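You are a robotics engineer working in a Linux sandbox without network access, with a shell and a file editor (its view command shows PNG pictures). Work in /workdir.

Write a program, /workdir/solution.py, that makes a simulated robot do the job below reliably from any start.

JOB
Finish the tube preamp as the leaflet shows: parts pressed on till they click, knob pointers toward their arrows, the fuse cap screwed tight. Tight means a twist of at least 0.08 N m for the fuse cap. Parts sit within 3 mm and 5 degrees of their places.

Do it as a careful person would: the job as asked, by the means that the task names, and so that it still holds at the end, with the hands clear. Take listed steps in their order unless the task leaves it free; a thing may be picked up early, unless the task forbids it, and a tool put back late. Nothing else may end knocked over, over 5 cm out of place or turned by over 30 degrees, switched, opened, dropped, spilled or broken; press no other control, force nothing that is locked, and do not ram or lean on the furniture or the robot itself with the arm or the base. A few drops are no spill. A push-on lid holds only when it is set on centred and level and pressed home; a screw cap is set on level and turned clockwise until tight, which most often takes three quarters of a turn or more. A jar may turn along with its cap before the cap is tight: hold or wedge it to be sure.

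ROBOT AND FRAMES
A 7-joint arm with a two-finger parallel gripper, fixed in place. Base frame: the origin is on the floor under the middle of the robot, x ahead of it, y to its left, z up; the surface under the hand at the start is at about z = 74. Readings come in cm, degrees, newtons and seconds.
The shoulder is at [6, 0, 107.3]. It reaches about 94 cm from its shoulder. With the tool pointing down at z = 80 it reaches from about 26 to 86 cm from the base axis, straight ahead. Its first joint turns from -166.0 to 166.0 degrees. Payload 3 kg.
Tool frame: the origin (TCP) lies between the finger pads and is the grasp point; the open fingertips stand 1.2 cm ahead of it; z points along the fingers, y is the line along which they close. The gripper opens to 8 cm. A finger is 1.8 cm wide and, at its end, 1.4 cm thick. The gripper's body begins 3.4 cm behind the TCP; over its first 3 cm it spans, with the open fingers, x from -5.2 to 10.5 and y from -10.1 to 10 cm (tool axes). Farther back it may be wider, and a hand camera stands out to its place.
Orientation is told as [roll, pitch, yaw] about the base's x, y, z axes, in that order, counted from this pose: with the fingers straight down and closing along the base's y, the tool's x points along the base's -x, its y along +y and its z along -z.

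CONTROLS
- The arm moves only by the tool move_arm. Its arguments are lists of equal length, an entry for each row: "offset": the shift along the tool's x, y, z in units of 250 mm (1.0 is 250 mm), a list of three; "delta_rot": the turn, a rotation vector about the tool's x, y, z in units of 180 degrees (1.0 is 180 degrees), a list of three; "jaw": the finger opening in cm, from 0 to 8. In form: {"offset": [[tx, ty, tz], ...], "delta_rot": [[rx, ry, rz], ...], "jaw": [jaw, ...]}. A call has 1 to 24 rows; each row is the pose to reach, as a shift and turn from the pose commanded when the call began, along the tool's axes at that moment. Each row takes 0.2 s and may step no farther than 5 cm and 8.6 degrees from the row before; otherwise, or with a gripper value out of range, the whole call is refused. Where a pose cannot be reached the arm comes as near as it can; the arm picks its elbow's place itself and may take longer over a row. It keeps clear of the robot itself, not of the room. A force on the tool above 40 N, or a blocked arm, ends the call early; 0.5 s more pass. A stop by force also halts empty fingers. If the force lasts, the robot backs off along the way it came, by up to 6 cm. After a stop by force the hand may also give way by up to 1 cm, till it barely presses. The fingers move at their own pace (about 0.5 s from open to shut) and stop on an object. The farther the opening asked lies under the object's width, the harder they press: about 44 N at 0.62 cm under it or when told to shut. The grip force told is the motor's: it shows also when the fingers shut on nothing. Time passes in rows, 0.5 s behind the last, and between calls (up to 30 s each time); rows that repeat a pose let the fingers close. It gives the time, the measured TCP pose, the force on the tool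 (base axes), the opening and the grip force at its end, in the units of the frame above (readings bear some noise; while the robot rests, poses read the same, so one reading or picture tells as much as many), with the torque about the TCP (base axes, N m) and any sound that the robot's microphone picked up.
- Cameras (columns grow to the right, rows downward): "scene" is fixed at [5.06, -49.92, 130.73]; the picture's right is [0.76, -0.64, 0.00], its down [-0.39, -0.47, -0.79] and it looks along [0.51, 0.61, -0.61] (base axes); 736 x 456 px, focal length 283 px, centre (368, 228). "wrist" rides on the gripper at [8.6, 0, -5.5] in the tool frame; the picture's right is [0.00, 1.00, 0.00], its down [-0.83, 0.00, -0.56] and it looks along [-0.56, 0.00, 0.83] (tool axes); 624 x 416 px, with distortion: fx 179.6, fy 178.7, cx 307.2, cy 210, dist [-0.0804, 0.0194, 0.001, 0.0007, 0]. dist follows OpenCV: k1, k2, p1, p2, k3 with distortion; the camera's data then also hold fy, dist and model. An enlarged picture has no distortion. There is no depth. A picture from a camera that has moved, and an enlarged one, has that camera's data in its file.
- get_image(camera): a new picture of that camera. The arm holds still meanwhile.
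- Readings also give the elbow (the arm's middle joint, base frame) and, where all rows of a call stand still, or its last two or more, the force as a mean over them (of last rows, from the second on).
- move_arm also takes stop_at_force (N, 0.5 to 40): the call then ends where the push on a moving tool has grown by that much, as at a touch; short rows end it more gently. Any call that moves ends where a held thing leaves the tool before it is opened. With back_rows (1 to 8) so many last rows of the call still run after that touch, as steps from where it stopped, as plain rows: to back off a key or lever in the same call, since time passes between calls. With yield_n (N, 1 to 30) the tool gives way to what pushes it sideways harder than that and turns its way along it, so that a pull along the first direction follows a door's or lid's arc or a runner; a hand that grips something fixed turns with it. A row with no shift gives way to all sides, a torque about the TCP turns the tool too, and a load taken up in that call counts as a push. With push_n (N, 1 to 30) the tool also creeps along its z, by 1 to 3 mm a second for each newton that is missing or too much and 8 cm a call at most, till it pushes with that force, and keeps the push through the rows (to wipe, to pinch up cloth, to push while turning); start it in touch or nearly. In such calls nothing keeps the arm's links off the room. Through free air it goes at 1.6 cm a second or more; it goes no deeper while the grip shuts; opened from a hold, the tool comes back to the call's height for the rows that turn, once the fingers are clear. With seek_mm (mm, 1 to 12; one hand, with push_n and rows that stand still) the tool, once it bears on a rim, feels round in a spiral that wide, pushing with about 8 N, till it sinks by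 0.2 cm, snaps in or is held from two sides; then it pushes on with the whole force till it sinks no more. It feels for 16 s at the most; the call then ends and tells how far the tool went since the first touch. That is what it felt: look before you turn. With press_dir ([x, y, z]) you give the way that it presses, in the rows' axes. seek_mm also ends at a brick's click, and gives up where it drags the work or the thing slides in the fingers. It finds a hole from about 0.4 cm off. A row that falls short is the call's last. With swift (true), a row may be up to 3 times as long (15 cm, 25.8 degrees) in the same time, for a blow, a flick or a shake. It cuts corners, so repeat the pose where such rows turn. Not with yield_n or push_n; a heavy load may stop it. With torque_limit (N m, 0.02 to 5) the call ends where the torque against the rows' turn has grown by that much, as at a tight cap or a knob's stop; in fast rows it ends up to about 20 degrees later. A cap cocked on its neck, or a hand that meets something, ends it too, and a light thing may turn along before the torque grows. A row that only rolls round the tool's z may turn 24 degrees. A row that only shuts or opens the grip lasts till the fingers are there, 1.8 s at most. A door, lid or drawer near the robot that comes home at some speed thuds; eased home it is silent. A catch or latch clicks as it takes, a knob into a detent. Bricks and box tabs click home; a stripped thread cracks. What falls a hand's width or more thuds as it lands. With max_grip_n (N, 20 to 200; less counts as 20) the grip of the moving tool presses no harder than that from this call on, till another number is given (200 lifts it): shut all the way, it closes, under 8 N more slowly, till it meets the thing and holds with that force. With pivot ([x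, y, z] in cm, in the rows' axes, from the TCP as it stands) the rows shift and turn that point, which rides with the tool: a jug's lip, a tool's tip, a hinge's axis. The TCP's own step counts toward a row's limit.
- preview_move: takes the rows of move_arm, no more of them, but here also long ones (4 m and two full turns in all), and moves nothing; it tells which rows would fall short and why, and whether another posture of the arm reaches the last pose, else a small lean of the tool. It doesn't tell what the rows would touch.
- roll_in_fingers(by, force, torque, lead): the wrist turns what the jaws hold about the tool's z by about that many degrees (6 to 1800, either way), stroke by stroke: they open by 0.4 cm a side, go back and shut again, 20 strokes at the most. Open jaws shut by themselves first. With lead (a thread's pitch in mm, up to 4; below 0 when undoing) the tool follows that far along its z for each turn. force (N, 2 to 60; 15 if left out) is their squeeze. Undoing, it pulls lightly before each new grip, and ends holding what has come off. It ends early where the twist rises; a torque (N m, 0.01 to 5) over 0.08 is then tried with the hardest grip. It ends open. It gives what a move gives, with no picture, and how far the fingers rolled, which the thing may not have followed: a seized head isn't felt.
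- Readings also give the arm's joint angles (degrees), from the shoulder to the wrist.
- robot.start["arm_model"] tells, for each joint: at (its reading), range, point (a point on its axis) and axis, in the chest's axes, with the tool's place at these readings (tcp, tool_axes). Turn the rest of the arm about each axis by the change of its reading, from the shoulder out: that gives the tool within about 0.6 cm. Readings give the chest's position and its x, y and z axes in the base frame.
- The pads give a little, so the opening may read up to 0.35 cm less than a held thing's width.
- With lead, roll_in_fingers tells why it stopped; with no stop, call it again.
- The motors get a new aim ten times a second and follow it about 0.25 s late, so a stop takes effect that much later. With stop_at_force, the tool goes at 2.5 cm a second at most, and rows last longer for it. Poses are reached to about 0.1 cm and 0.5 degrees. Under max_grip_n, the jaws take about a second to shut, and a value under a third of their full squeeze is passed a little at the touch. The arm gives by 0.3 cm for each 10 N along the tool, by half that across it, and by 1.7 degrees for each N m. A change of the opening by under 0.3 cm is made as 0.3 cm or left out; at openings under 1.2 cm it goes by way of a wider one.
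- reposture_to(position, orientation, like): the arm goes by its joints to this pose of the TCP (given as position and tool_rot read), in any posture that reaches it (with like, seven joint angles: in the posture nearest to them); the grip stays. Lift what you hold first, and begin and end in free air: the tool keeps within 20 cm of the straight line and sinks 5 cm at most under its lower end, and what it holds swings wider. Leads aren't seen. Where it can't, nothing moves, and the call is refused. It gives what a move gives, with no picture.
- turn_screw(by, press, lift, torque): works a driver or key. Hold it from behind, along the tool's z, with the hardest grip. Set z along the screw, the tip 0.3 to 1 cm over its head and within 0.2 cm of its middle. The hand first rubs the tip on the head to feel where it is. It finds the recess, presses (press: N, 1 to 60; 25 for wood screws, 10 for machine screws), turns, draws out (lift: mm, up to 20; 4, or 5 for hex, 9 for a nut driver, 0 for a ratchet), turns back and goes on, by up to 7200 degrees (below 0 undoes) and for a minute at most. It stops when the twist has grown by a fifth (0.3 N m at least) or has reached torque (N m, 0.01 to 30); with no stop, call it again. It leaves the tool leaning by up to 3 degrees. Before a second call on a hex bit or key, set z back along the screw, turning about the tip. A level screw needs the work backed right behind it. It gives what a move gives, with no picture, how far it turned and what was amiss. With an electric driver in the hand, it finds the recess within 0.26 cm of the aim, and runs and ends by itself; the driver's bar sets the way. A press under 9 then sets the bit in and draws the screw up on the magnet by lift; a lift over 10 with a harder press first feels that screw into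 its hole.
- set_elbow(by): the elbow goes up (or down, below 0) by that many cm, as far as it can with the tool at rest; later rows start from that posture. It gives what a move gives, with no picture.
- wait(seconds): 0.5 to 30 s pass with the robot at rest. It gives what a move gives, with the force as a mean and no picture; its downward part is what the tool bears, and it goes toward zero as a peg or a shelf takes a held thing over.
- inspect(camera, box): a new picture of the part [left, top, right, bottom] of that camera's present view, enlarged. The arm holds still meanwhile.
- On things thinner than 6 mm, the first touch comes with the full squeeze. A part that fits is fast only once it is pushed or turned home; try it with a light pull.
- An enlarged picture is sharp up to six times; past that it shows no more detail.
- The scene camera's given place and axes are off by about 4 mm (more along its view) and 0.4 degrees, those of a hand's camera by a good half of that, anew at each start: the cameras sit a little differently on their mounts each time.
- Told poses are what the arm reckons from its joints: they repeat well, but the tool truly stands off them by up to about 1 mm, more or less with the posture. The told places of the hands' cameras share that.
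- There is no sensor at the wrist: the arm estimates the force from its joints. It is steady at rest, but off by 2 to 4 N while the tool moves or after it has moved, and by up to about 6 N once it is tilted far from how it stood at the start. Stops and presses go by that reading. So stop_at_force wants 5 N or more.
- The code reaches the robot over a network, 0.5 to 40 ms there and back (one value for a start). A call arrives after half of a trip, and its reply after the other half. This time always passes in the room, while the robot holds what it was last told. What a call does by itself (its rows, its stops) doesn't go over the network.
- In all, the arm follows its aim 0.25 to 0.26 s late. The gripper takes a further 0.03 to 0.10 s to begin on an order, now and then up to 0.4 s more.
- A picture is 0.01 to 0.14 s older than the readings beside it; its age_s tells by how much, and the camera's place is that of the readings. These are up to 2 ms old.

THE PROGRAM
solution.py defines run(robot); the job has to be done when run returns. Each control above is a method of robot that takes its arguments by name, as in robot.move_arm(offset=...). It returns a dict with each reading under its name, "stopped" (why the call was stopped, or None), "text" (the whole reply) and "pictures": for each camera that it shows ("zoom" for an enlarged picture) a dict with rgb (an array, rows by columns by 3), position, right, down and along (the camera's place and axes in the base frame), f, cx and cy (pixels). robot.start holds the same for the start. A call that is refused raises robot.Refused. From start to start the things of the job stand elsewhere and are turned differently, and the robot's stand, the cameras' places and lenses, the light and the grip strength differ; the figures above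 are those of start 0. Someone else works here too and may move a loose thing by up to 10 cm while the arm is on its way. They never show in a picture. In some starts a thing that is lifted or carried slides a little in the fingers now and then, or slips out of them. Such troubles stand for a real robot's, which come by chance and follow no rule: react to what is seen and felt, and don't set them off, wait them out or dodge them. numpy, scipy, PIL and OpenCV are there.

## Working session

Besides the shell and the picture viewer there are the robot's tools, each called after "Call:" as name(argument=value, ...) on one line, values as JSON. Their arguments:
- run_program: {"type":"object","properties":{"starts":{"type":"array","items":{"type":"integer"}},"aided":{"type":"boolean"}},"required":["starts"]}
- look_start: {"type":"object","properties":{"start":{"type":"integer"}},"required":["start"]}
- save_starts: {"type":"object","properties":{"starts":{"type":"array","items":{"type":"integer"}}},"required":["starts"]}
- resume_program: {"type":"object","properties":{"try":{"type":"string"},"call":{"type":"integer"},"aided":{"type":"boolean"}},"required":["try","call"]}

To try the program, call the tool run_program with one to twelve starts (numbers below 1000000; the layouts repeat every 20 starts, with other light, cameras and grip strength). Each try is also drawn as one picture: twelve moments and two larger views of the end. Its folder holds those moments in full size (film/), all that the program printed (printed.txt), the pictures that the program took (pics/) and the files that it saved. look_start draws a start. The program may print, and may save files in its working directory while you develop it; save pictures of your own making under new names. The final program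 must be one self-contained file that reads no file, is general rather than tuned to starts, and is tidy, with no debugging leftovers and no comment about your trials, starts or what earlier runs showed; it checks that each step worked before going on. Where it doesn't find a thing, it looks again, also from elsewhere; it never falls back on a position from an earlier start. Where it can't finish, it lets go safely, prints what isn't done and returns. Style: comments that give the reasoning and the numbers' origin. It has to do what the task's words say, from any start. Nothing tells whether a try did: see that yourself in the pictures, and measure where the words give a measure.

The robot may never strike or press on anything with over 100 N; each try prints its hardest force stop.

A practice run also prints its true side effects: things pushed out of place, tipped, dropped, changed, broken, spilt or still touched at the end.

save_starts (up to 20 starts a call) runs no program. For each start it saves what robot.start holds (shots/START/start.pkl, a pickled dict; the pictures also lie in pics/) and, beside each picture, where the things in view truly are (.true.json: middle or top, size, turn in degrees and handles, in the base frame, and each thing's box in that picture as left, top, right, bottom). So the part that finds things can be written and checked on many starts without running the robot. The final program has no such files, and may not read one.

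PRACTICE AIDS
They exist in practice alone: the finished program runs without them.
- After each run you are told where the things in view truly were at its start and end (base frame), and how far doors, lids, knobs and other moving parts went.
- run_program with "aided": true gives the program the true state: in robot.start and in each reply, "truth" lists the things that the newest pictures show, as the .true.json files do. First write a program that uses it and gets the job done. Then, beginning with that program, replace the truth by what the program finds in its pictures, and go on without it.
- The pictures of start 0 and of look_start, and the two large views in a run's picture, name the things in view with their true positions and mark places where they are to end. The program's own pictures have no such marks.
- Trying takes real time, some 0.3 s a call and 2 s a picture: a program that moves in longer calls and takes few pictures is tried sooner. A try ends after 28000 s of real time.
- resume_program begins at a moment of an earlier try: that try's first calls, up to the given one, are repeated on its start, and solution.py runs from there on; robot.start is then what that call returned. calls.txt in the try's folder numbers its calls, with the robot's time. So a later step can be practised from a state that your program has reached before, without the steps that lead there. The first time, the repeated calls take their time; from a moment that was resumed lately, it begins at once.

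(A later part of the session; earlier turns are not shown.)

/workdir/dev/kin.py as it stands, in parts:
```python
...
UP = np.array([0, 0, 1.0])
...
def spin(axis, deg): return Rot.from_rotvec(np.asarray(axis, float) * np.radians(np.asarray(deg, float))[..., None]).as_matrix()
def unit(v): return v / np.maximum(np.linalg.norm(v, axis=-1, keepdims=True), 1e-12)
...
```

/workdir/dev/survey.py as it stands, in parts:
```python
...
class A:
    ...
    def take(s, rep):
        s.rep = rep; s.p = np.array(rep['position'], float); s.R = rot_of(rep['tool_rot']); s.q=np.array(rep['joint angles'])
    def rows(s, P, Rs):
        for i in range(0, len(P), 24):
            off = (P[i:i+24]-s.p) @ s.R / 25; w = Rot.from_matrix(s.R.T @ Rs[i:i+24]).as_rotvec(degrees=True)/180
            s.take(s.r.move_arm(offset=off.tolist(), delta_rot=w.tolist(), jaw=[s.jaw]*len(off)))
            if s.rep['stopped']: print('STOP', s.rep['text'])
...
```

```bash
cd /workdir
cat > dev/data.py <<'EOF'
import pickle, glob, json, numpy as np
from PIL import Image
def load_pic(f):
    d=json.load(open(f[:-4]+'.json')); d={k:(np.array(v) if isinstance(v,list) else v) for k,v in d.items()}
    d['rgb']=np.array(Image.open(f).convert('RGB')); return d
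def survey(s):
    d=glob.glob(f'/workdir/runs/00[789]_start{s}')[0]
    tags,t0=pickle.load(open(d+'/tags.pkl','rb'))
    fs=[f for f in sorted(glob.glob(d+'/pics/*.png')) if '/000_' not in f]
    assert len(fs)==len(tags)
    out=[]; truth={}
    for f,(tag,p,R,q,tr) in zip(fs,tags):
        pic=load_pic(f); pic.update(tag=tag,p=p,R=R,q=q,file=f); out.append(pic)
    for tr in [t0]+[t[4] for t in tags]:
        for t in tr:
            L=truth.setdefault(t['name'],[])
            if not any(np.linalg.norm(np.subtract(t['centre'],u['centre']))<0.5 for u in L): L.append(t)
    return out,truth
def start(s): return pickle.load(open(f'/workdir/shots/{s}/start.pkl','rb'))
EOF
python3 -c "
import sys; sys.path.insert(0,'dev')
from data import *
for s in range(20):
    p,t=survey(s)
    tt=t['tube tray'][0]; a=np.radians(tt['yaw']+90); M=np.array([[np.cos(a),np.sin(a)],[-np.sin(a),np.cos(a)]])
    rel=lambda n:[(M@(np.array(x['centre'][:2])-tt['centre'][:2])).round(1).tolist()+[x['yaw']-tt['yaw']] for x in t.get(n,[])]
    print(s,len(p),rel('preamp leaflet'),rel('fittings tray'),rel('preamp chassis'),[r[:2] for r in rel('small tube')])
print({k:(v[0]['size'],v[0]['foot_top_z'],v[0]['tilt']) for k,v in survey(3)[1].items()})
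"
```

```text
0 32 [[27.5, -24.4, -2.0]] [[0.0, -50.0, 0.0]] [[-9.3, -25.3, 12.0]] [[2.7, -8.3], [5.3, 13.9], [10.4, -3.0]]
1 32 [[28.4, -23.9, -4.0]] [[0.1, -50.0, 0.0]] [[-7.7, -26.1, 2.0]] [[-20.4, -2.3], [-3.0, 12.7], [14.4, -1.0]]
2 32 [[27.6, -25.9, 0.0]] [[-1.3, -49.8, -2.0]] [[-8.3, -27.4, 252.0]] [[-4.9, -15.2], [13.1, 1.5], [6.2, 9.9]]
3 32 [[26.4, -24.5, 2.0]] [[0.2, -49.2, -2.0]] [[-8.3, -23.3, -5.0]] [[8.5, -4.0], [-0.5, 3.5], [12.4, -9.8]]
4 32 [[29.1, -25.3, 0.0]] [[0.3, -49.2, 3.0]] [[0.5, -26.2, 103.0]] [[-4.1, -16.3], [13.7, 7.8], [9.8, -9.4]]
5 32 [[27.5, -23.7, 1.0]] [[-0.9, -49.3, -2.0]] [[-10.2, -25.6, 122.0]] [[-11.2, 4.4], [11.3, -6.8], [-4.0, -10.4]]
6 32 [[28.4, -23.9, -2.0]] [[-0.7, -49.1, 6.0]] [[-3.0, -23.2, -70.0]] [[-11.2, 3.5], [9.7, -5.3], [10.4, 7.1]]
7 32 [[28.3, -24.3, -2.0]] [[-1.0, -49.9, -1.0]] [[2.3, -25.1, 89.0]] [[-7.5, 3.5], [11.7, -5.7], [1.5, 14.9]]
8 32 [[28.3, -23.9, -3.0]] [[-1.2, -49.3, -1.0]] [[-2.7, -25.5, -120.0]] [[-11.0, 1.3], [5.9, 12.9], [5.6, -11.5]]
9 32 [[27.3, -23.5, 3.0]] [[-0.5, -49.9, -2.0]] [[-7.2, -25.7, 69.0]] [[-9.3, 6.5], [-5.9, 13.8], [9.9, 6.1]]
10 32 [[27.7, -25.0, 1.0]] [[0.0, -50.0, 0.0]] [[-7.4, -25.2, 204.0]] [[-11.5, 6.0], [10.5, 4.1], [-18.3, -0.9]]
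11 32 [[29.4, -24.7, -1.0]] [[0.1, -49.2, -3.0]] [[-3.6, -25.6, 113.0]] [[3.4, -6.5], [11.4, 5.7], [-1.2, -9.1]]
12 32 [[27.7, -23.9, 5.0]] [[0.1, -50.0, 0.0]] [[-10.8, -22.8, 71.0]] [[-10.8, -2.2], [2.0, 10.6], [10.7, 1.0]]
13 32 [[28.6, -23.9, 0.0]] [[0.0, -50.0, 0.0]] [[2.0, -25.2, -12.0]] [[6.0, 13.8], [-5.1, -8.3], [7.9, -4.9]]
14 32 [[28.4, -24.1, -1.0]] [[0.0, -50.0, 0.0]] [[-7.8, -23.2, 73.0]] [[-14.4, 0.1], [3.2, 6.5], [7.2, 9.4]]
15 30 [[26.1, -23.5, 3.0]] [[-0.9, -49.2, 5.0]] [[-1.7, -24.3, -88.0]] [[0.5, -14.0], [-0.1, -10.8], [-11.8, -14.8]]
16 32 [[29.3, -25.5, 1.0]] [[0.0, -50.0, 0.0]] [[0.2, -24.6, 182.0]] [[-11.0, 4.5], [10.0, 5.9], [10.4, -2.5]]
17 32 [[29.0, -25.0, 0.0]] [[0.0, -50.0, 0.0]] [[-6.1, -26.5, 183.0]] [[0.4, -11.6], [-15.5, 6.0], [-6.4, -5.5]]
18 32 [[27.4, -25.2, -3.0]] [[-1.5, -49.6, 1.0]] [[-8.6, -25.6, -106.0]] [[-8.7, 6.6], [10.4, 2.2], [3.1, 0.0]]
19 32 [[28.9, -25.4, 0.0]] [[0.4, -49.3, 0.0]] [[-7.0, -25.7, 9.0]] [[5.7, -5.0], [13.4, -7.0], [-15.6, -10.7]]Traceback (most recent call last):
  File "<string>", line 9, in <module>
    print({k:(v[0]['size'],v[0]['foot_top_z'],v[0]['tilt']) for k,v in survey(3)[1].items()})
              ~~~~^^^^^^^^
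KeyError: 'size'
```

```bash
cd /workdir
cat > /tmp/t.py <<'EOF'
import sys; sys.path.insert(0,'dev')
from data import *
import cv2
def rect(Z,c,yaw,z,s=30,W=15,H=10):
    U,V=np.meshgrid(np.arange(-W*s,W*s)/s,-np.arange(-H*s,H*s)/s); a=np.radians(yaw)
    X=np.stack([c[0]+U*np.cos(a)-V*np.sin(a),c[1]+U*np.sin(a)+V*np.cos(a),0*U+z],-1)-Z['position']; d=X@Z['along']
    return cv2.remap(Z['rgb'],(Z['cx']+Z['f']*(X@Z['right'])/d-.5).astype('f'),(Z['cy']+Z['f']*(X@Z['down'])/d-.5).astype('f'),cv2.INTER_CUBIC)
p,t=survey(17); c=t['preamp chassis'][0]
ims=[]
for Z in [x for x in p if x['tag']=='chassis']:
    im=rect(Z,c['centre'],c['yaw'],78.0); im=(255*(im/255)**0.7).astype('uint8')
    for i in range(30,900,60): cv2.line(im,(i,0),(i,600),(0,160,255),1); cv2.putText(im,str(i//30-15),(i+2,12),0,.4,(255,0,0))
    for i in range(0,600,60): cv2.line(im,(0,i),(900,i),(0,160,255),1); cv2.putText(im,str(10-i//30),(2,i+12),0,.4,(255,0,0))
    ims.append(im); print(Z['position'],Z['f'])
cv2.imwrite('/tmp/a.png',np.vstack([np.hstack(ims[:2]),np.hstack(ims[2:4])])[...,::-1])
EOF
python3 /tmp/t.py
```

```text
[ 51.34  10.19 101.57] 371.5
[ 58.24   4.99 101.38] 336.8
[ 56.47  17.87 101.39] 336.8
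[36.52  6.75 97.87] 470.9
```

View /tmp/a.png

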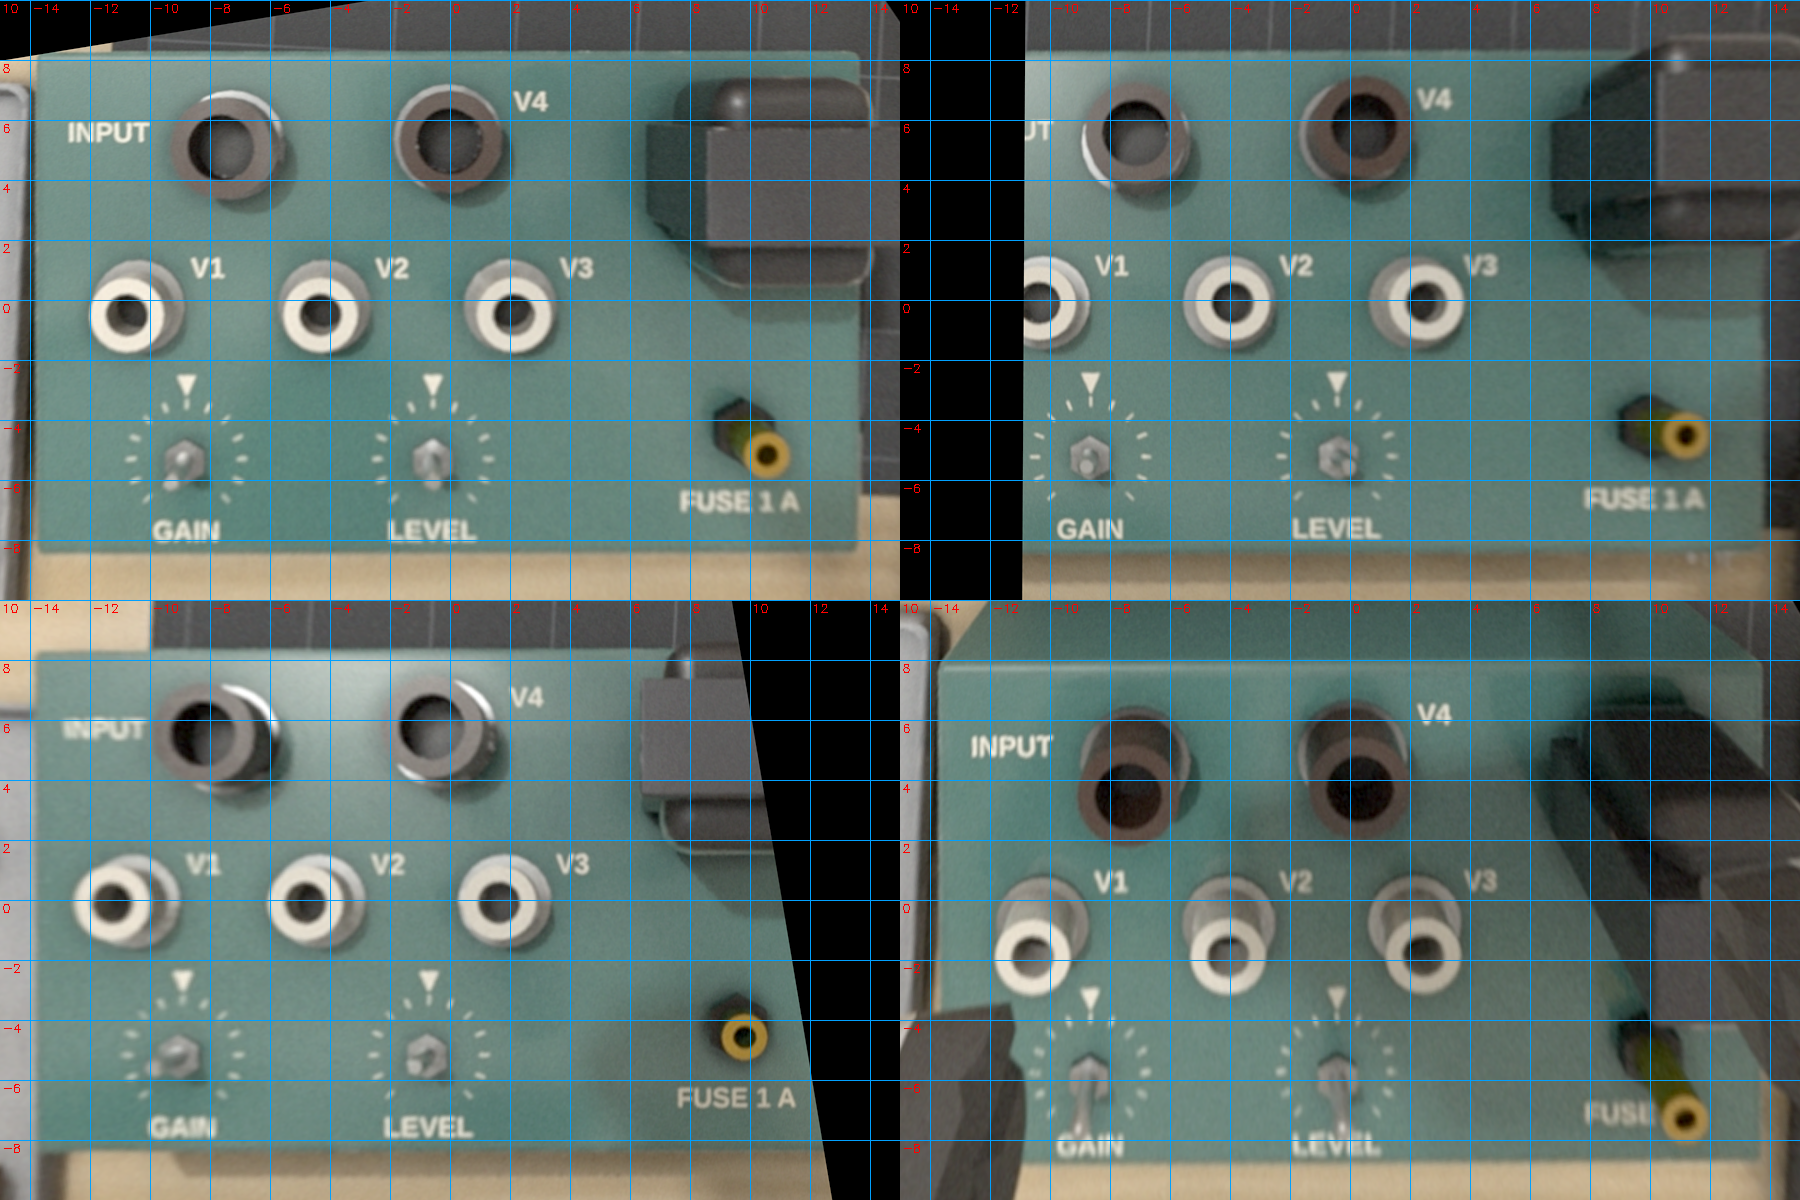

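```bash
cd /workdir && cat > dev/vis0.py <<'EOF'
import cv2
class View:
    def __init__(self, picture, mount):
        self.rgb = picture['rgb']
        self.tone = cv2.GaussianBlur(np.sqrt(self.rgb.astype(np.float32) / 255), (0, 0), 0.9)
        self.told_place = np.array(picture['position'], float)
        self.told_axes = Rot.from_matrix([picture['right'], picture['down'], picture['along']]).as_matrix()
        self.f, self.centre = picture['f'], np.array([picture['cx'], picture['cy']]) - 0.5
        self.mount = mount
    def pose(self, mount=None):
        m = self.mount if mount is None else mount
        return self.told_place + m[:3] @ self.told_axes, Rot.from_rotvec(m[3:], degrees=True).as_matrix() @ self.told_axes
    def project(self, X, mount=None):
        place, axes = self.pose(mount)
        v = (X - place) @ axes.T
        return self.centre + self.f * v[..., :2] / np.maximum(v[..., 2:], 0.1)
    def inside(self, uv, pad=2):
        h, w = self.rgb.shape[:2]
        return (uv[..., 0] > pad) & (uv[..., 0] < w - 1 - pad) & (uv[..., 1] > pad) & (uv[..., 1] < h - 1 - pad)
    def sample(self, uv, image=None):
        return cv2.remap(self.tone if image is None else image, uv.astype(np.float32), None, cv2.INTER_LINEAR, borderMode=cv2.BORDER_REPLICATE)
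EDGE, LIGHT_LEFT, LIGHT_RIGHT, LINE = 0, 1, -1, 2
def ring(c, r, kind=EDGE, n=24):
    a = np.arange(n) * 2 * np.pi / n
    u = np.c_[np.cos(a), np.sin(a), 0 * a]
    return np.c_[np.asarray(c) + r * u, np.cross(UP, u), np.full(n, kind)]
def line(a, b, kind=EDGE, n=12):
    a, b = np.array(a, float), np.array(b, float)
    t = (np.arange(n)[:, None] + 0.5) / n
    return np.c_[a + t * (b - a), np.tile(unit(b - a), (n, 1)), np.full(n, kind)]
def moved(c, R, t):
    return np.c_[c[:, :3] @ R.T + t, c[:, 3:6] @ R.T, c[:, 6:]]
def search(view, contour, reach, mount=None):
    X, T, kind = contour[:, :3], contour[:, 3:6], contour[:, 6]
    uv = view.project(X, mount)
    t = unit(view.project(X + 0.01 * T, mount) - uv)
    n = np.c_[t[:, 1], -t[:, 0]]
    scale = view.f / np.median(np.linalg.norm(X - view.told_place, axis=1))
    sigma = max(reach * scale, 0.9)
    half = int(2.5 * sigma) + 1
    s = np.arange(-half - 2, half + 3.0)
    at = uv[:, None] + s[:, None] * n[:, None]
    strip = sum(view.sample(at + k * t[:, None]) for k in (-1.5, 0, 1.5)) / 3
    step = strip[:, 3:-1] - strip[:, 1:-3]
    ridge = (2 * strip[:, 2:-2] - strip[:, 4:] - strip[:, :-4]).mean(2)
    k = kind[:, None]
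    g = np.where(k == EDGE, np.sqrt((step ** 2).mean(2)), np.maximum(np.where(k == LINE, ridge, step.mean(2) * k), 0))
    s = s[2:-2]
    peak = (g[:, 1:-1] >= g[:, :-2]) & (g[:, 1:-1] > g[:, 2:])
    shift = s[1:-1] + np.clip(0.5 * (g[:, :-2] - g[:, 2:]) / np.minimum(g[:, :-2] - 2 * g[:, 1:-1] + g[:, 2:], -1e-9), -.5, .5)
    w = peak * g[:, 1:-1] ** 2 / (g[:, 1:-1] ** 2 + 0.025 ** 2) * np.exp(-0.5 * (shift / sigma) ** 2)
    best = w.argmax(1); i = np.arange(len(w))
    return uv + n * shift[i, best, None], n, w[i, best] * view.inside(uv), sigma
def fit(views, model, x, spread, reaches, mount_of=None, seen=None):
    x0 = np.array(x, float); x = x0.copy(); spread = np.array(spread, float)
    mo = mount_of or (lambda x: None)
    for reach in reaches:
        H, g = np.diag(1 / spread ** 2), (x0 - x) / spread ** 2
        found = total = 0; sq = 0
        for i, view in enumerate(views):
            c = model(x, view)
            target, n, w, sigma = search(view, c, reach, mo(x))
            vis = c[:, 7] if c.shape[1] > 7 else 1
            w = w * vis
            def miss(x): return ((view.project(model(x, view)[:, :3], mo(x)) - target) * n).sum(1)
            r = miss(x)
            J = np.array([(miss(x + 1e-3 * e) - r) / 1e-3 for e in np.eye(len(x))])
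            H += (J * w) @ J.T / sigma ** 2; g -= (J * w) @ r / sigma ** 2
            found += w.sum(); total += (vis * view.inside(target)).sum(); sq += w @ r ** 2
        x = x + np.linalg.solve(H, g)
    return x, found / max(total, 1), np.sqrt(sq / found)
def draw(view, c, mount=None, gain=0.7, scale=1):
    im = cv2.resize((255 * (view.rgb / 255) ** gain).astype('uint8'), None, fx=scale, fy=scale, interpolation=cv2.INTER_CUBIC)
    for (u, v), row in zip(view.project(c[:, :3], mount), c):
        if len(row) < 8 or row[7] > 0: cv2.circle(im, (int(16 * ((u + .5) * scale - .5)), int(16 * ((v + .5) * scale - .5))), 14, (255, 0, 0) if row[6] != 2 else (0, 255, 255), -1, cv2.LINE_AA, 4)
    return im
def montage(ims, cols, name='/tmp/a.png'):
    h = max(i.shape[0] for i in ims); w = max(i.shape[1] for i in ims)
    M = np.zeros((h * ((len(ims) + cols - 1) // cols), w * cols, 3), 'uint8')
    for k, i in enumerate(ims): M[k // cols * h:k // cols * h + i.shape[0], k % cols * w:k % cols * w + i.shape[1]] = i
    cv2.imwrite(name, M[..., ::-1])
EOF
cat > /tmp/t.py <<'EOF'
import sys; sys.path.insert(0,'dev')
from data import *
exec(open('dev/kin.py').read()); exec(open('dev/vis0.py').read())
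np.set_printoptions(precision=3,suppress=True,linewidth=200)
D=dict(deck=78.4,v1=-10.2,v2=-4.2,v3=1.8,vy=0,vz=79.4,vo=1.15,vi=.63,i1=-7.2,i2=-.2,iy=5.3,iz=79.6,io=1.58,ii=1.02,fx=9.6,fy=-4.1,fz=80.6,fo=.68,fi=.33,k1=-8.7,k2=-.6,ky=-5.1,t0=2.0,t1=2.7,tw=.33,L=13.5,W=8.25)
names=list(D)
def shape(d):
    d=dict(zip(names,d)); c=[]
    for v in ('v1','v2','v3'): c+=[ring([d[v],d['vy'],d['vz']],d['vo'],1),ring([d[v],d['vy'],d['vz']],d['vi'],-1)]
    for v in ('i1','i2'): c+=[ring([d[v],d['iy'],d['iz']],d['io'],0),ring([d[v],d['iy'],d['iz']],d['ii'],-1)]
    c+=[ring([d['fx'],d['fy'],d['fz']],d['fo'],1),ring([d['fx'],d['fy'],d['fz']],d['fi'],-1,16)]
    z=d['deck']
    for k in ('k1','k2'):
        x,y=d[k],d['ky']; T=[[x,y+d['t0'],z],[x+d['tw'],y+d['t1'],z],[x-d['tw'],y+d['t1'],z]]
        c+=[line(T[i],T[(i+1)%3],1,6)[1:-1] for i in range(3)]
        for a in np.radians(np.linspace(-135,135,11)):
            u=np.array([np.sin(a),np.cos(a),0]); c.append(line([x,y,z]+1.68*u,[x,y,z]+1.88*u,2,2))
    L,W=d['L'],d['W']; Q=[[-L,-W,z],[L,-W,z],[L,W,z],[-L,W,z]]
    c+=[line(Q[i],Q[(i+1)%4],0,16) for i in range(4)]
    return np.vstack(c)
d0=np.array([D[k] for k in names]); res=[]
for s in range(0,20):
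    p,t=survey(s); c=t['preamp chassis'][0]
    V=[View(x,np.zeros(6)) for x in p if x['tag']=='chassis']
    S=shape(d0)
    x,sc,rms=fit(V,lambda x,v:moved(S,spin(UP,x[2]),[x[0],x[1],0]),np.r_[c['centre'][:2],c['yaw'],np.zeros(6)],[1,1,2,.15,.15,.15,.15,.15,.15],[.3,.3,.2,.2,.1,.1,.05],lambda x:x[3:9])
    cache={}
    def model(x,v):
        k=x[9:].tobytes()
        if k not in cache: cache[k]=shape(x[9:])
        return moved(cache[k],spin(UP,x[2]),[x[0],x[1],0])
    x,sc,rms=fit(V,model,np.r_[x,d0],np.r_[.3,.3,1,np.full(6,.15),np.full(len(d0),.3)],[.15,.1,.1,.07,.05,.05,.03],lambda x:x[3:9])
    print(s,x[:3]-np.r_[c['centre'][:2],c['yaw']],x[3:9],round(sc,2),round(rms,2)); res.append(x[9:])
res=np.array(res)
for k,m,sd in zip(names,np.median(res,0),res.std(0)): print(k,round(m,3),round(sd,3),end=' | ')
montage([draw(v,model(x,v),x[3:9]) for v in V],2)
EOF
python3 /tmp/t.py
```

```text
0 [ 0.023 -0.066 -0.334] [-0.123  0.077  0.918 -0.174 -0.063  0.05 ] 0.74 0.4
1 [-0.122 -0.108  0.414] [-0.003 -0.238  0.615 -0.154 -0.073 -0.099] 0.71 0.45
2 [ 0.09  -0.131  0.11 ] [-0.069 -0.079  0.462 -0.059  0.079 -0.102] 0.73 0.41
3 [-0.067  0.016 -0.051] [-0.124 -0.164  0.088  0.18  -0.146 -0.045] 0.73 0.43
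4 [-0.026 -0.054  0.115] [-0.33  -0.198  0.449  0.091 -0.103  0.144] 0.61 0.55
5 [-0.065 -0.001 -0.33 ] [-0.118 -0.307  0.444  0.078  0.07  -0.165] 0.69 0.41
6 [-0.129 -0.055 -0.276] [ 0.137 -0.243  0.285  0.193  0.095  0.005] 0.72 0.44
7 [0.002 0.072 0.389] [-0.181 -0.269  0.334 -0.048 -0.287  0.038] 0.64 0.52
8 [ 0.002 -0.085  0.362] [-0.096 -0.235 -0.15   0.187 -0.111 -0.003] 0.74 0.4
9 [-0.024 -0.073 -0.007] [-0.228 -0.177  0.681 -0.073  0.005 -0.015] 0.71 0.35
10 [-0.004  0.018  0.692] [-0.03  -0.231  0.723  0.049 -0.147 -0.215] 0.65 0.47
11 [-0.018  0.005  0.289] [ 0.041 -0.258  0.627 -0.103 -0.078 -0.112] 0.7 0.41
12 [-0.034 -0.028 -0.225] [-0.058 -0.187  0.707  0.118  0.244  0.204] 0.61 0.46
13 [-0.037  0.062  0.   ] [ 0.011 -0.188  0.243  0.304 -0.215 -0.075] 0.72 0.46
14 [-0.038 -0.03   0.142] [-0.262 -0.068  0.147  0.408 -0.133 -0.061] 0.64 0.42
15 [-0.106  0.016 -0.441] [-0.045 -0.144 -0.223 -0.067  0.225 -0.003] 0.71 0.5
16 [-0.069  0.039 -0.201] [ 0.081 -0.258  0.206 -0.126 -0.305 -0.202] 0.68 0.51
17 [-0.027 -0.062 -0.05 ] [-0.023 -0.121  0.137  0.115 -0.038 -0.275] 0.61 0.49
18 [ 0.086 -0.076  0.139] [-0.07  -0.082  0.431 -0.04   0.2   -0.151] 0.74 0.45
19 [ 0.035 -0.103  0.171] [-0.184 -0.288  0.238 -0.197  0.02   0.294] 0.65 0.44
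deck 78.432 0.098 | v1 -10.017 0.048 | v2 -4.018 0.043 | v3 1.996 0.045 | vy 0.002 0.043 | vz 79.525 0.096 | vo 1.14 0.006 | vi 0.644 0.012 | i1 -7.007 0.05 | i2 -0.008 0.043 | iy 5.278 0.055 | iz 79.791 0.103 | io 1.559 0.012 | ii 1.004 0.014 | fx 9.509 0.139 | fy -4.064 0.067 | fz 80.343 0.165 | fo 0.667 0.034 | fi 0.333 0.044 | k1 -8.535 0.055 | k2 -0.508 0.048 | ky -5.117 0.058 | t0 2.063 0.076 | t1 2.854 0.017 | tw 0.317 0.017 | L 13.41 0.05 | W 8.195 0.024 | 
```

View /tmp/a.png

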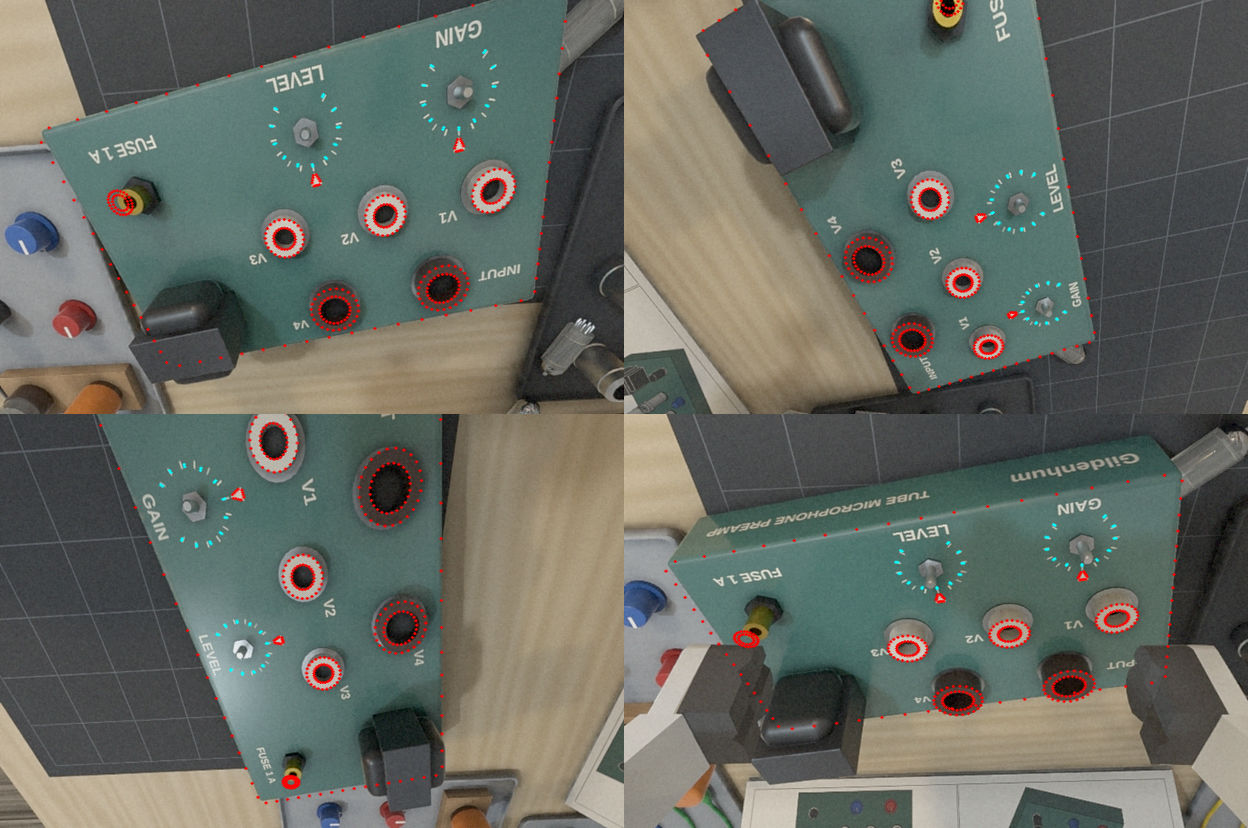

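```bash
cd /workdir && cat > dev/joint.py <<'EOF'
def joint(sets, model, d0, dspread, spread, reaches, mount_of=None):
    """sets: list of (views, x0); model(x,d,view). Shared dims d, per-set x."""
    d=np.array(d0,float); nd=len(d); xs=[np.array(s[1],float) for s in sets]; spread=np.array(spread,float); nx=len(spread)
    mo=mount_of or (lambda x:None)
    for reach in reaches:
        Hd=np.diag(1/np.array(dspread,float)**2*np.ones(nd)); gd=Hd@(d0-d); parts=[]; sc=[]
        for (V,x0),x in zip(sets,xs):
            H=np.diag(np.r_[1/spread**2,np.zeros(nd)]); g=np.r_[(x0-x)/spread**2,np.zeros(nd)]; z=np.r_[x,d]
            for v in V:
                c=model(x,d,v); tg,n,w,sig=search(v,c,reach,mo(x))
                if c.shape[1]>7: w=w*c[:,7]
                miss=lambda z:((v.project(model(z[:nx],z[nx:],v)[:,:3],mo(z[:nx]))-tg)*n).sum(1)
                r=miss(z); J=np.array([(miss(z+1e-3*e)-r)/1e-3 for e in np.eye(len(z))])
                H+=(J*w)@J.T/sig**2; g-=(J*w)@r/sig**2; sc.append((w.sum()/(c[:,7].sum() if c.shape[1]>7 else len(w)),w@r**2/max(w.sum(),1e-9)))
            Ai=np.linalg.inv(H[:nx,:nx]); B=H[:nx,nx:]
            Hd+=H[nx:,nx:]-B.T@Ai@B; gd+=g[nx:]-B.T@Ai@g[:nx]; parts.append((Ai,B,g[:nx]))
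        dd=np.linalg.solve(Hd,gd); d=d+dd
        for i,(Ai,B,g) in enumerate(parts): xs[i]=xs[i]+Ai@(g-B@dd)
    print('score,ms',np.mean(sc,0))
    return d,xs
EOF
cat > /tmp/t.py <<'EOF'
import sys; sys.path.insert(0,'dev')
from data import *
for f in ('kin','vis0','joint'): exec(open(f'dev/{f}.py').read())
np.set_printoptions(precision=3,suppress=True,linewidth=200)
D=dict(deck=78.8,v1=-10.,v2=-4.,v3=2.,vy=0,vz=79.9,vo=1.14,vi=.64,i1=-7.,i2=0,iy=5.3,iz=80.2,io=1.56,ii=1.0,fx=9.5,fy=-4.1,fz=80.9,fo=.68,fi=.35,k1=-8.5,k2=-.5,ky=-5.1,t0=2.1,t1=2.85,tw=.32,L=13.45,W=8.2,fr=1.5,flz=78.95)
names=list(D)
import functools
@functools.lru_cache(200)
def shape(d):
    d=dict(zip(names,d)); c=[]
    for v in ('v1','v2','v3'): c+=[ring([d[v],d['vy'],d['vz']],d['vo'],1),ring([d[v],d['vy'],d['vz']],d['vi'],-1)]
    for v in ('i1','i2'): c+=[ring([d[v],d['iy'],d['iz']],d['io'],0),ring([d[v],d['iy'],d['iz']],d['ii'],-1)]
    c+=[ring([d['fx'],d['fy'],d['fz']],d['fo'],1),ring([d['fx'],d['fy'],d['fz']],d['fi'],-1,16)]
    z=d['deck']
    for k in ('k1','k2'):
        x,y=d[k],d['ky']; T=[[x,y+d['t0'],z],[x+d['tw'],y+d['t1'],z],[x-d['tw'],y+d['t1'],z]]
        c+=[line(T[i],T[(i+1)%3],1,6)[1:-1] for i in range(3)]
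        for a in np.radians(np.linspace(-135,135,13)):
            u=np.array([np.sin(a),np.cos(a),0]); c.append(line([x,y,z]+1.68*u,[x,y,z]+1.88*u,2,2))
    L,W=d['L'],d['W']; Q=[[-L,-W,z],[L,-W,z],[L,W,z],[-L,W,z]]
    c+=[line(Q[i],Q[(i+1)%4],0,16) for i in range(4)]
    return np.vstack(c)
d0=np.array([D[k] for k in names]); sets=[]
for s in range(0,20):
    p,t=survey(s); c=t['preamp chassis'][0]
    V=[View(x,np.zeros(6)) for x in p if x['tag']=='chassis']
    sets.append((V,np.r_[c['centre'][:2],c['yaw'],np.zeros(6)]))
model=lambda x,d,v:moved(shape(tuple(d)),spin(UP,x[2]),[x[0],x[1],0])
d,xs=joint(sets,model,d0,.2,[.05,.05,.4,.15,.15,.15,.15,.15,.15],[.3,.3,.2,.2,.15,.1,.1,.07,.05,.05,.03,.03],lambda x:x[3:9])
print({k:round(float(v),3) for k,v in zip(names,d)})
E=np.array([x-s[1] for x,s in zip(xs,sets)]); print(E.mean(0),E.std(0))
pickle.dump(xs,open('dev/mounts.pkl','wb'))
montage([draw(v,model(xs[i],d,v),xs[i][3:9]) for i in (4,17) for v in sets[i][0][::3]],2)
EOF
python3 /tmp/t.py
```

```text
score,ms [0.725 0.211]
{'deck': 78.875, 'v1': -9.99, 'v2': -3.992, 'v3': 2.009, 'vy': -0.002, 'vz': 79.932, 'vo': 1.141, 'vi': 0.642, 'i1': -6.979, 'i2': 0.019, 'iy': 5.28, 'iz': 80.218, 'io': 1.567, 'ii': 0.992, 'fx': 9.498, 'fy': -4.026, 'fz': 80.672, 'fo': 0.669, 'fi': 0.32, 'k1': -8.497, 'k2': -0.494, 'ky': -5.002, 't0': 1.951, 't1': 2.725, 'tw': 0.319, 'L': 13.363, 'W': 8.17, 'fr': 1.5, 'flz': 78.95}
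[ 0.007 -0.019  0.056 -0.075  0.019  0.047  0.087 -0.017 -0.037] [0.052 0.043 0.294 0.12  0.097 0.306 0.18  0.149 0.12 ]
```

View /tmp/a.png

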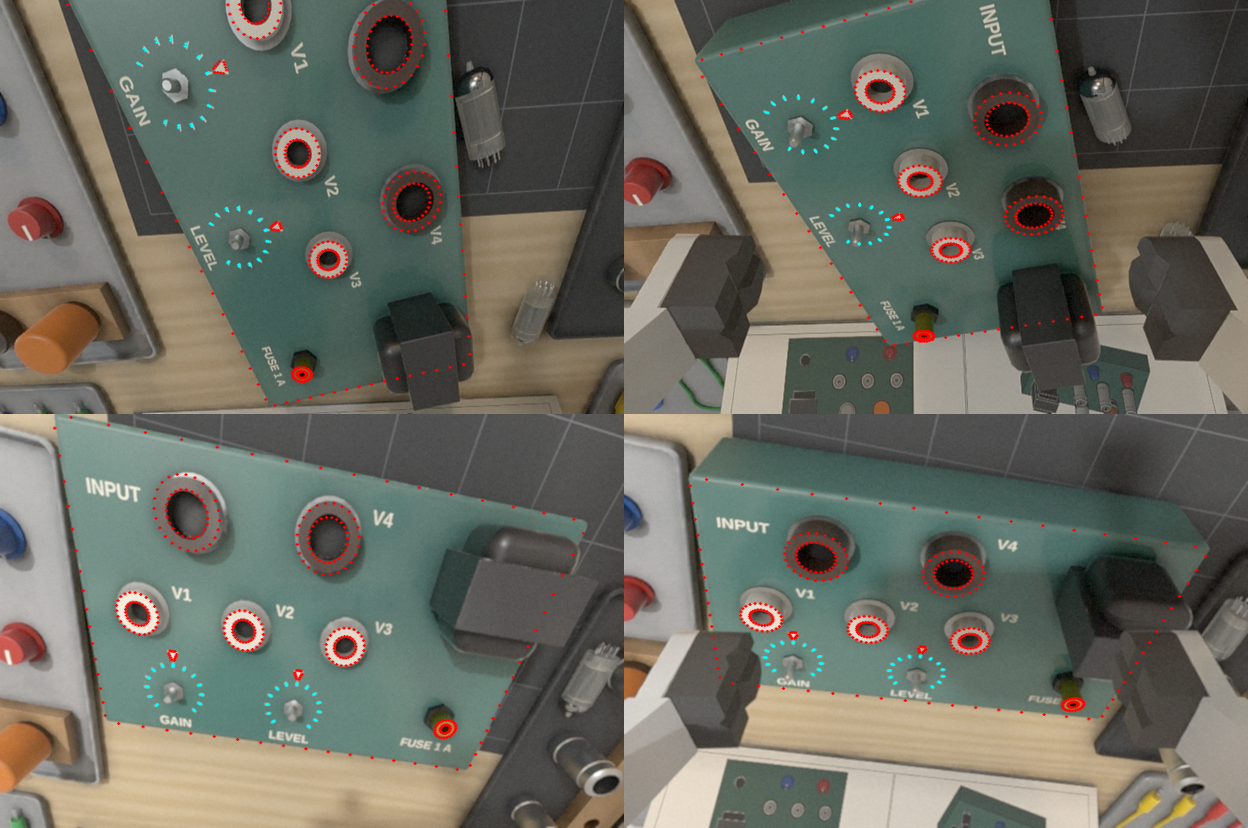

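```bash
cd /workdir
cat > /tmp/t.py <<'EOF'
import sys; sys.path.insert(0,'dev')
from data import *
for f in ('kin','vis0'): exec(open(f'dev/{f}.py').read())
ims=[]
for s in range(20):
    p,t=survey(s)
    for x in [x for x in p if x['tag']=='tube'][::2]:
        im=cv2.resize(x['rgb'][::-1,::-1][47:367,152:472],(180,180),interpolation=cv2.INTER_AREA); cv2.putText(im,str(s),(2,12),0,.4,(255,255,0)); ims.append(im)
montage(ims,10)
EOF
python3 /tmp/t.py
```

```text
(no output)
```

View /tmp/a.png

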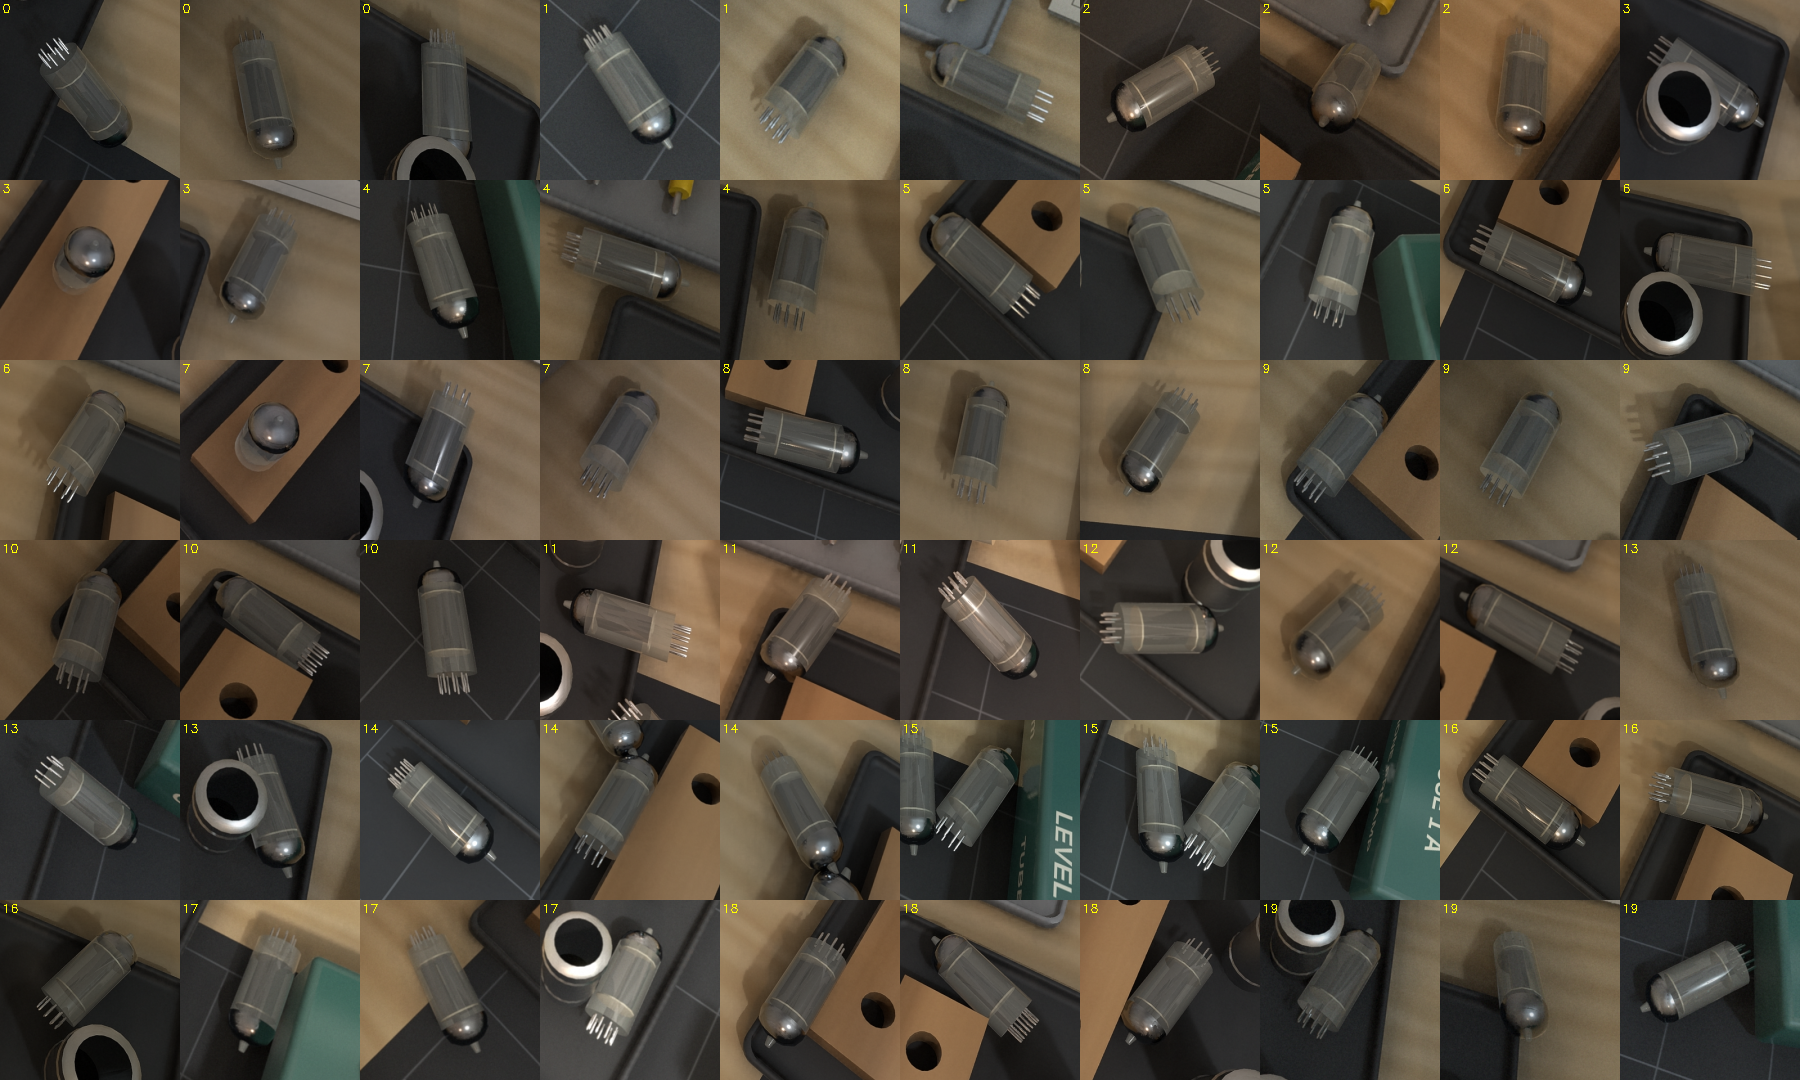

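```bash
cd /workdir && cat > dev/sor0.py <<'EOF'
def sor(profile, marks, eye, n=28, occl=True):
    """contour rows (xyz, tangent, kind, visible) in the body frame; eye in the body frame"""
    P=np.array(profile,float); h,r=P.T
    d=np.diff(P,axis=0); N=unit(np.c_[-d[:,1],d[:,0]])   # (n_h, n_r)
    rho,phi=np.hypot(*eye[:2]),np.arctan2(eye[1],eye[0]); rows=[]
    a=phi+np.arange(n)*2*np.pi/n; U=np.c_[np.cos(a),np.sin(a),0*a]
    def facing(X,k): return ((N[k,1]*U+N[k,0]*UP)*(eye-X)).sum(1)>0
    for i in range(1,len(P)-1):
        X=r[i]*U+h[i]*UP; f0,f1=facing(X,i-1),facing(X,i)
        rows.append(np.c_[X,np.cross(UP,U),np.zeros(n),(f0!=f1)*min(1,r[i])])
    for hh,rr,kind in marks:
        X=rr*U+hh*UP
        rows.append(np.c_[X,np.cross(UP,U),np.full(n,kind),np.full(n,min(1,rr*1.5))])
    for k in range(len(d)):
        m=LEN.setdefault((len(P),k,n),int(abs(d[k,0])/0.22))
        if m==0: continue
        S=P[k]+d[k]*((np.arange(m)+.5)/m)[:,None]
        c=(S[:,1]+N[k,0]*(S[:,0]-eye[2])/N[k,1])/rho
        for sg in (1,-1):
            b=phi+sg*np.arccos(np.clip(c,-1,1)); V=np.c_[np.cos(b),np.sin(b),0*b]
            rows.append(np.c_[S[:,1:]*V+S[:,:1]*UP,unit(d[k,1]*V+d[k,0]*UP),np.zeros(m),abs(c)<.95])
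    C=np.vstack(rows)
    if occl:
        Q=C[:,None,:3]+unit(eye-C[:,:3])[:,None]*np.array([.15,.3,.6,1,1.5,2.2,3,4,5.5])[:,None]
        C[:,7]*=~(np.hypot(Q[...,0],Q[...,1])<np.interp(Q[...,2],h+1e-4*np.arange(len(h)),r,0,0)-.04).any(1)
    return C
LEN={}
def frame(axis):
    a=unit(np.array(axis,float)); x=np.cross([0,1,0] if abs(a[1])<.9 else [1,0,0],a); x=unit(x); return np.c_[x,np.cross(a,x),a]
def sor_world(profile,marks,R,t,view):
    return moved(sor(profile,marks,R.T@(view.pose()[0]-t)),R,t)
EOF
cat > /tmp/t.py <<'EOF'
import sys; sys.path.insert(0,'dev')
from data import *
for f in ('kin','vis0','joint','sor0'): exec(open(f'dev/{f}.py').read())
np.set_printoptions(precision=3,suppress=True,linewidth=200)
M=pickle.load(open('dev/mounts.pkl','rb'))
def tube(d):
    p0,pr,g0,r,m0,m1,mr,sh,top,tip=d
    prof=[(g0,0),(g0,r),(sh,r)]+[(sh+(top-sh)*np.sin(a),r*np.cos(a)) for a in np.radians([25,50,75])]+[(top,0)]
    return prof,[(m0,mr,2),(m1,mr,2)]
def tw(d,R,t,v):
    prof,marks=tube(d); eye=R.T@(v.pose()[0]-t); C=sor(prof,marks,eye)
    s=unit(np.cross(UP,eye))
    C=np.vstack([C,np.c_[line(d[9]*UP-.08*s,d[9]*UP+.08*s,0,2),[1,1]],np.c_[ring(d[0]*UP,d[1],0,12),np.full(12,.3)]])
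    return moved(C,R,t)
d0=np.array([-2.65,.6,-1.95,1.04,-1.2,1.2,1.03,1.4,2.3,2.65]); sets=[]; info=[]
for s in range(20):
    p,t=survey(s); mount=M[s][3:9]-[0,0,.047,0,0,0]
    T=[x for x in p if x['tag']=='tube']
    for tr in t['small tube']:
        c=np.array(tr['centre']); V=[View(x,mount) for x in T]; V=[v for v in V if np.linalg.norm(v.project(c)-[312,207])<70]
        if len(V)<2: continue
        best=[]
        for az in range(0,360,10) if tr['tilt'] else [0]:
            R=spin(UP,az)@spin([0,1,0],tr['tilt']); sc=0
            for v in V:
                C=tw(d0,R,c,v); _,_,w,_=search(v,C,.06); sc+=(w*C[:,7]).sum()/C[:,7].sum()
            best.append((sc,az))
        az=max(best)[1]; R=spin(UP,az)@spin([0,1,0],tr['tilt'])
        for v in V: v.R0=R; v.c=c
        sets.append((V,np.zeros(5))); info.append((s,c,az,tr['tilt'],tr['yaw']))
def model(x,d,v): return tw(d,v.R0@Rot.from_rotvec([x[3],x[4],0],degrees=True).as_matrix(),v.c+x[:3],v)
d,xs=joint(sets,model,d0,.2,[.06,.06,.06,5,5],[.15,.15,.1,.1,.07,.05,.05,.03])
print(d, np.mean(xs,0), np.std(xs,0))
out=[(i[0],i[1],(V[0].R0@Rot.from_rotvec([x[3],x[4],0],degrees=True).as_matrix())[:,2]) for i,x,(V,_) in zip(info,xs,sets)]
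pickle.dump(out,open('dev/tubes.pkl','wb')); print(len(out))
ims=[]
for x,(V,_),i in zip(xs,sets,info):
    im=cv2.resize(draw(V[0],model(x,d,V[0]))[::-1,::-1][47:367,152:472],(180,180),interpolation=cv2.INTER_AREA); cv2.putText(im,str(i[0]),(2,12),0,.4,(255,255,0)); ims.append(im)
montage(ims,10)
EOF
python3 /tmp/t.py
```

```text
score,ms [0.57  0.358]
[-2.681  0.569 -1.98   1.06  -1.127  1.345  0.924  1.596  2.348  2.637] [ 0.002 -0.014  0.023 -0.394 -0.505] [0.053 0.051 0.072 2.771 1.782]
60
```

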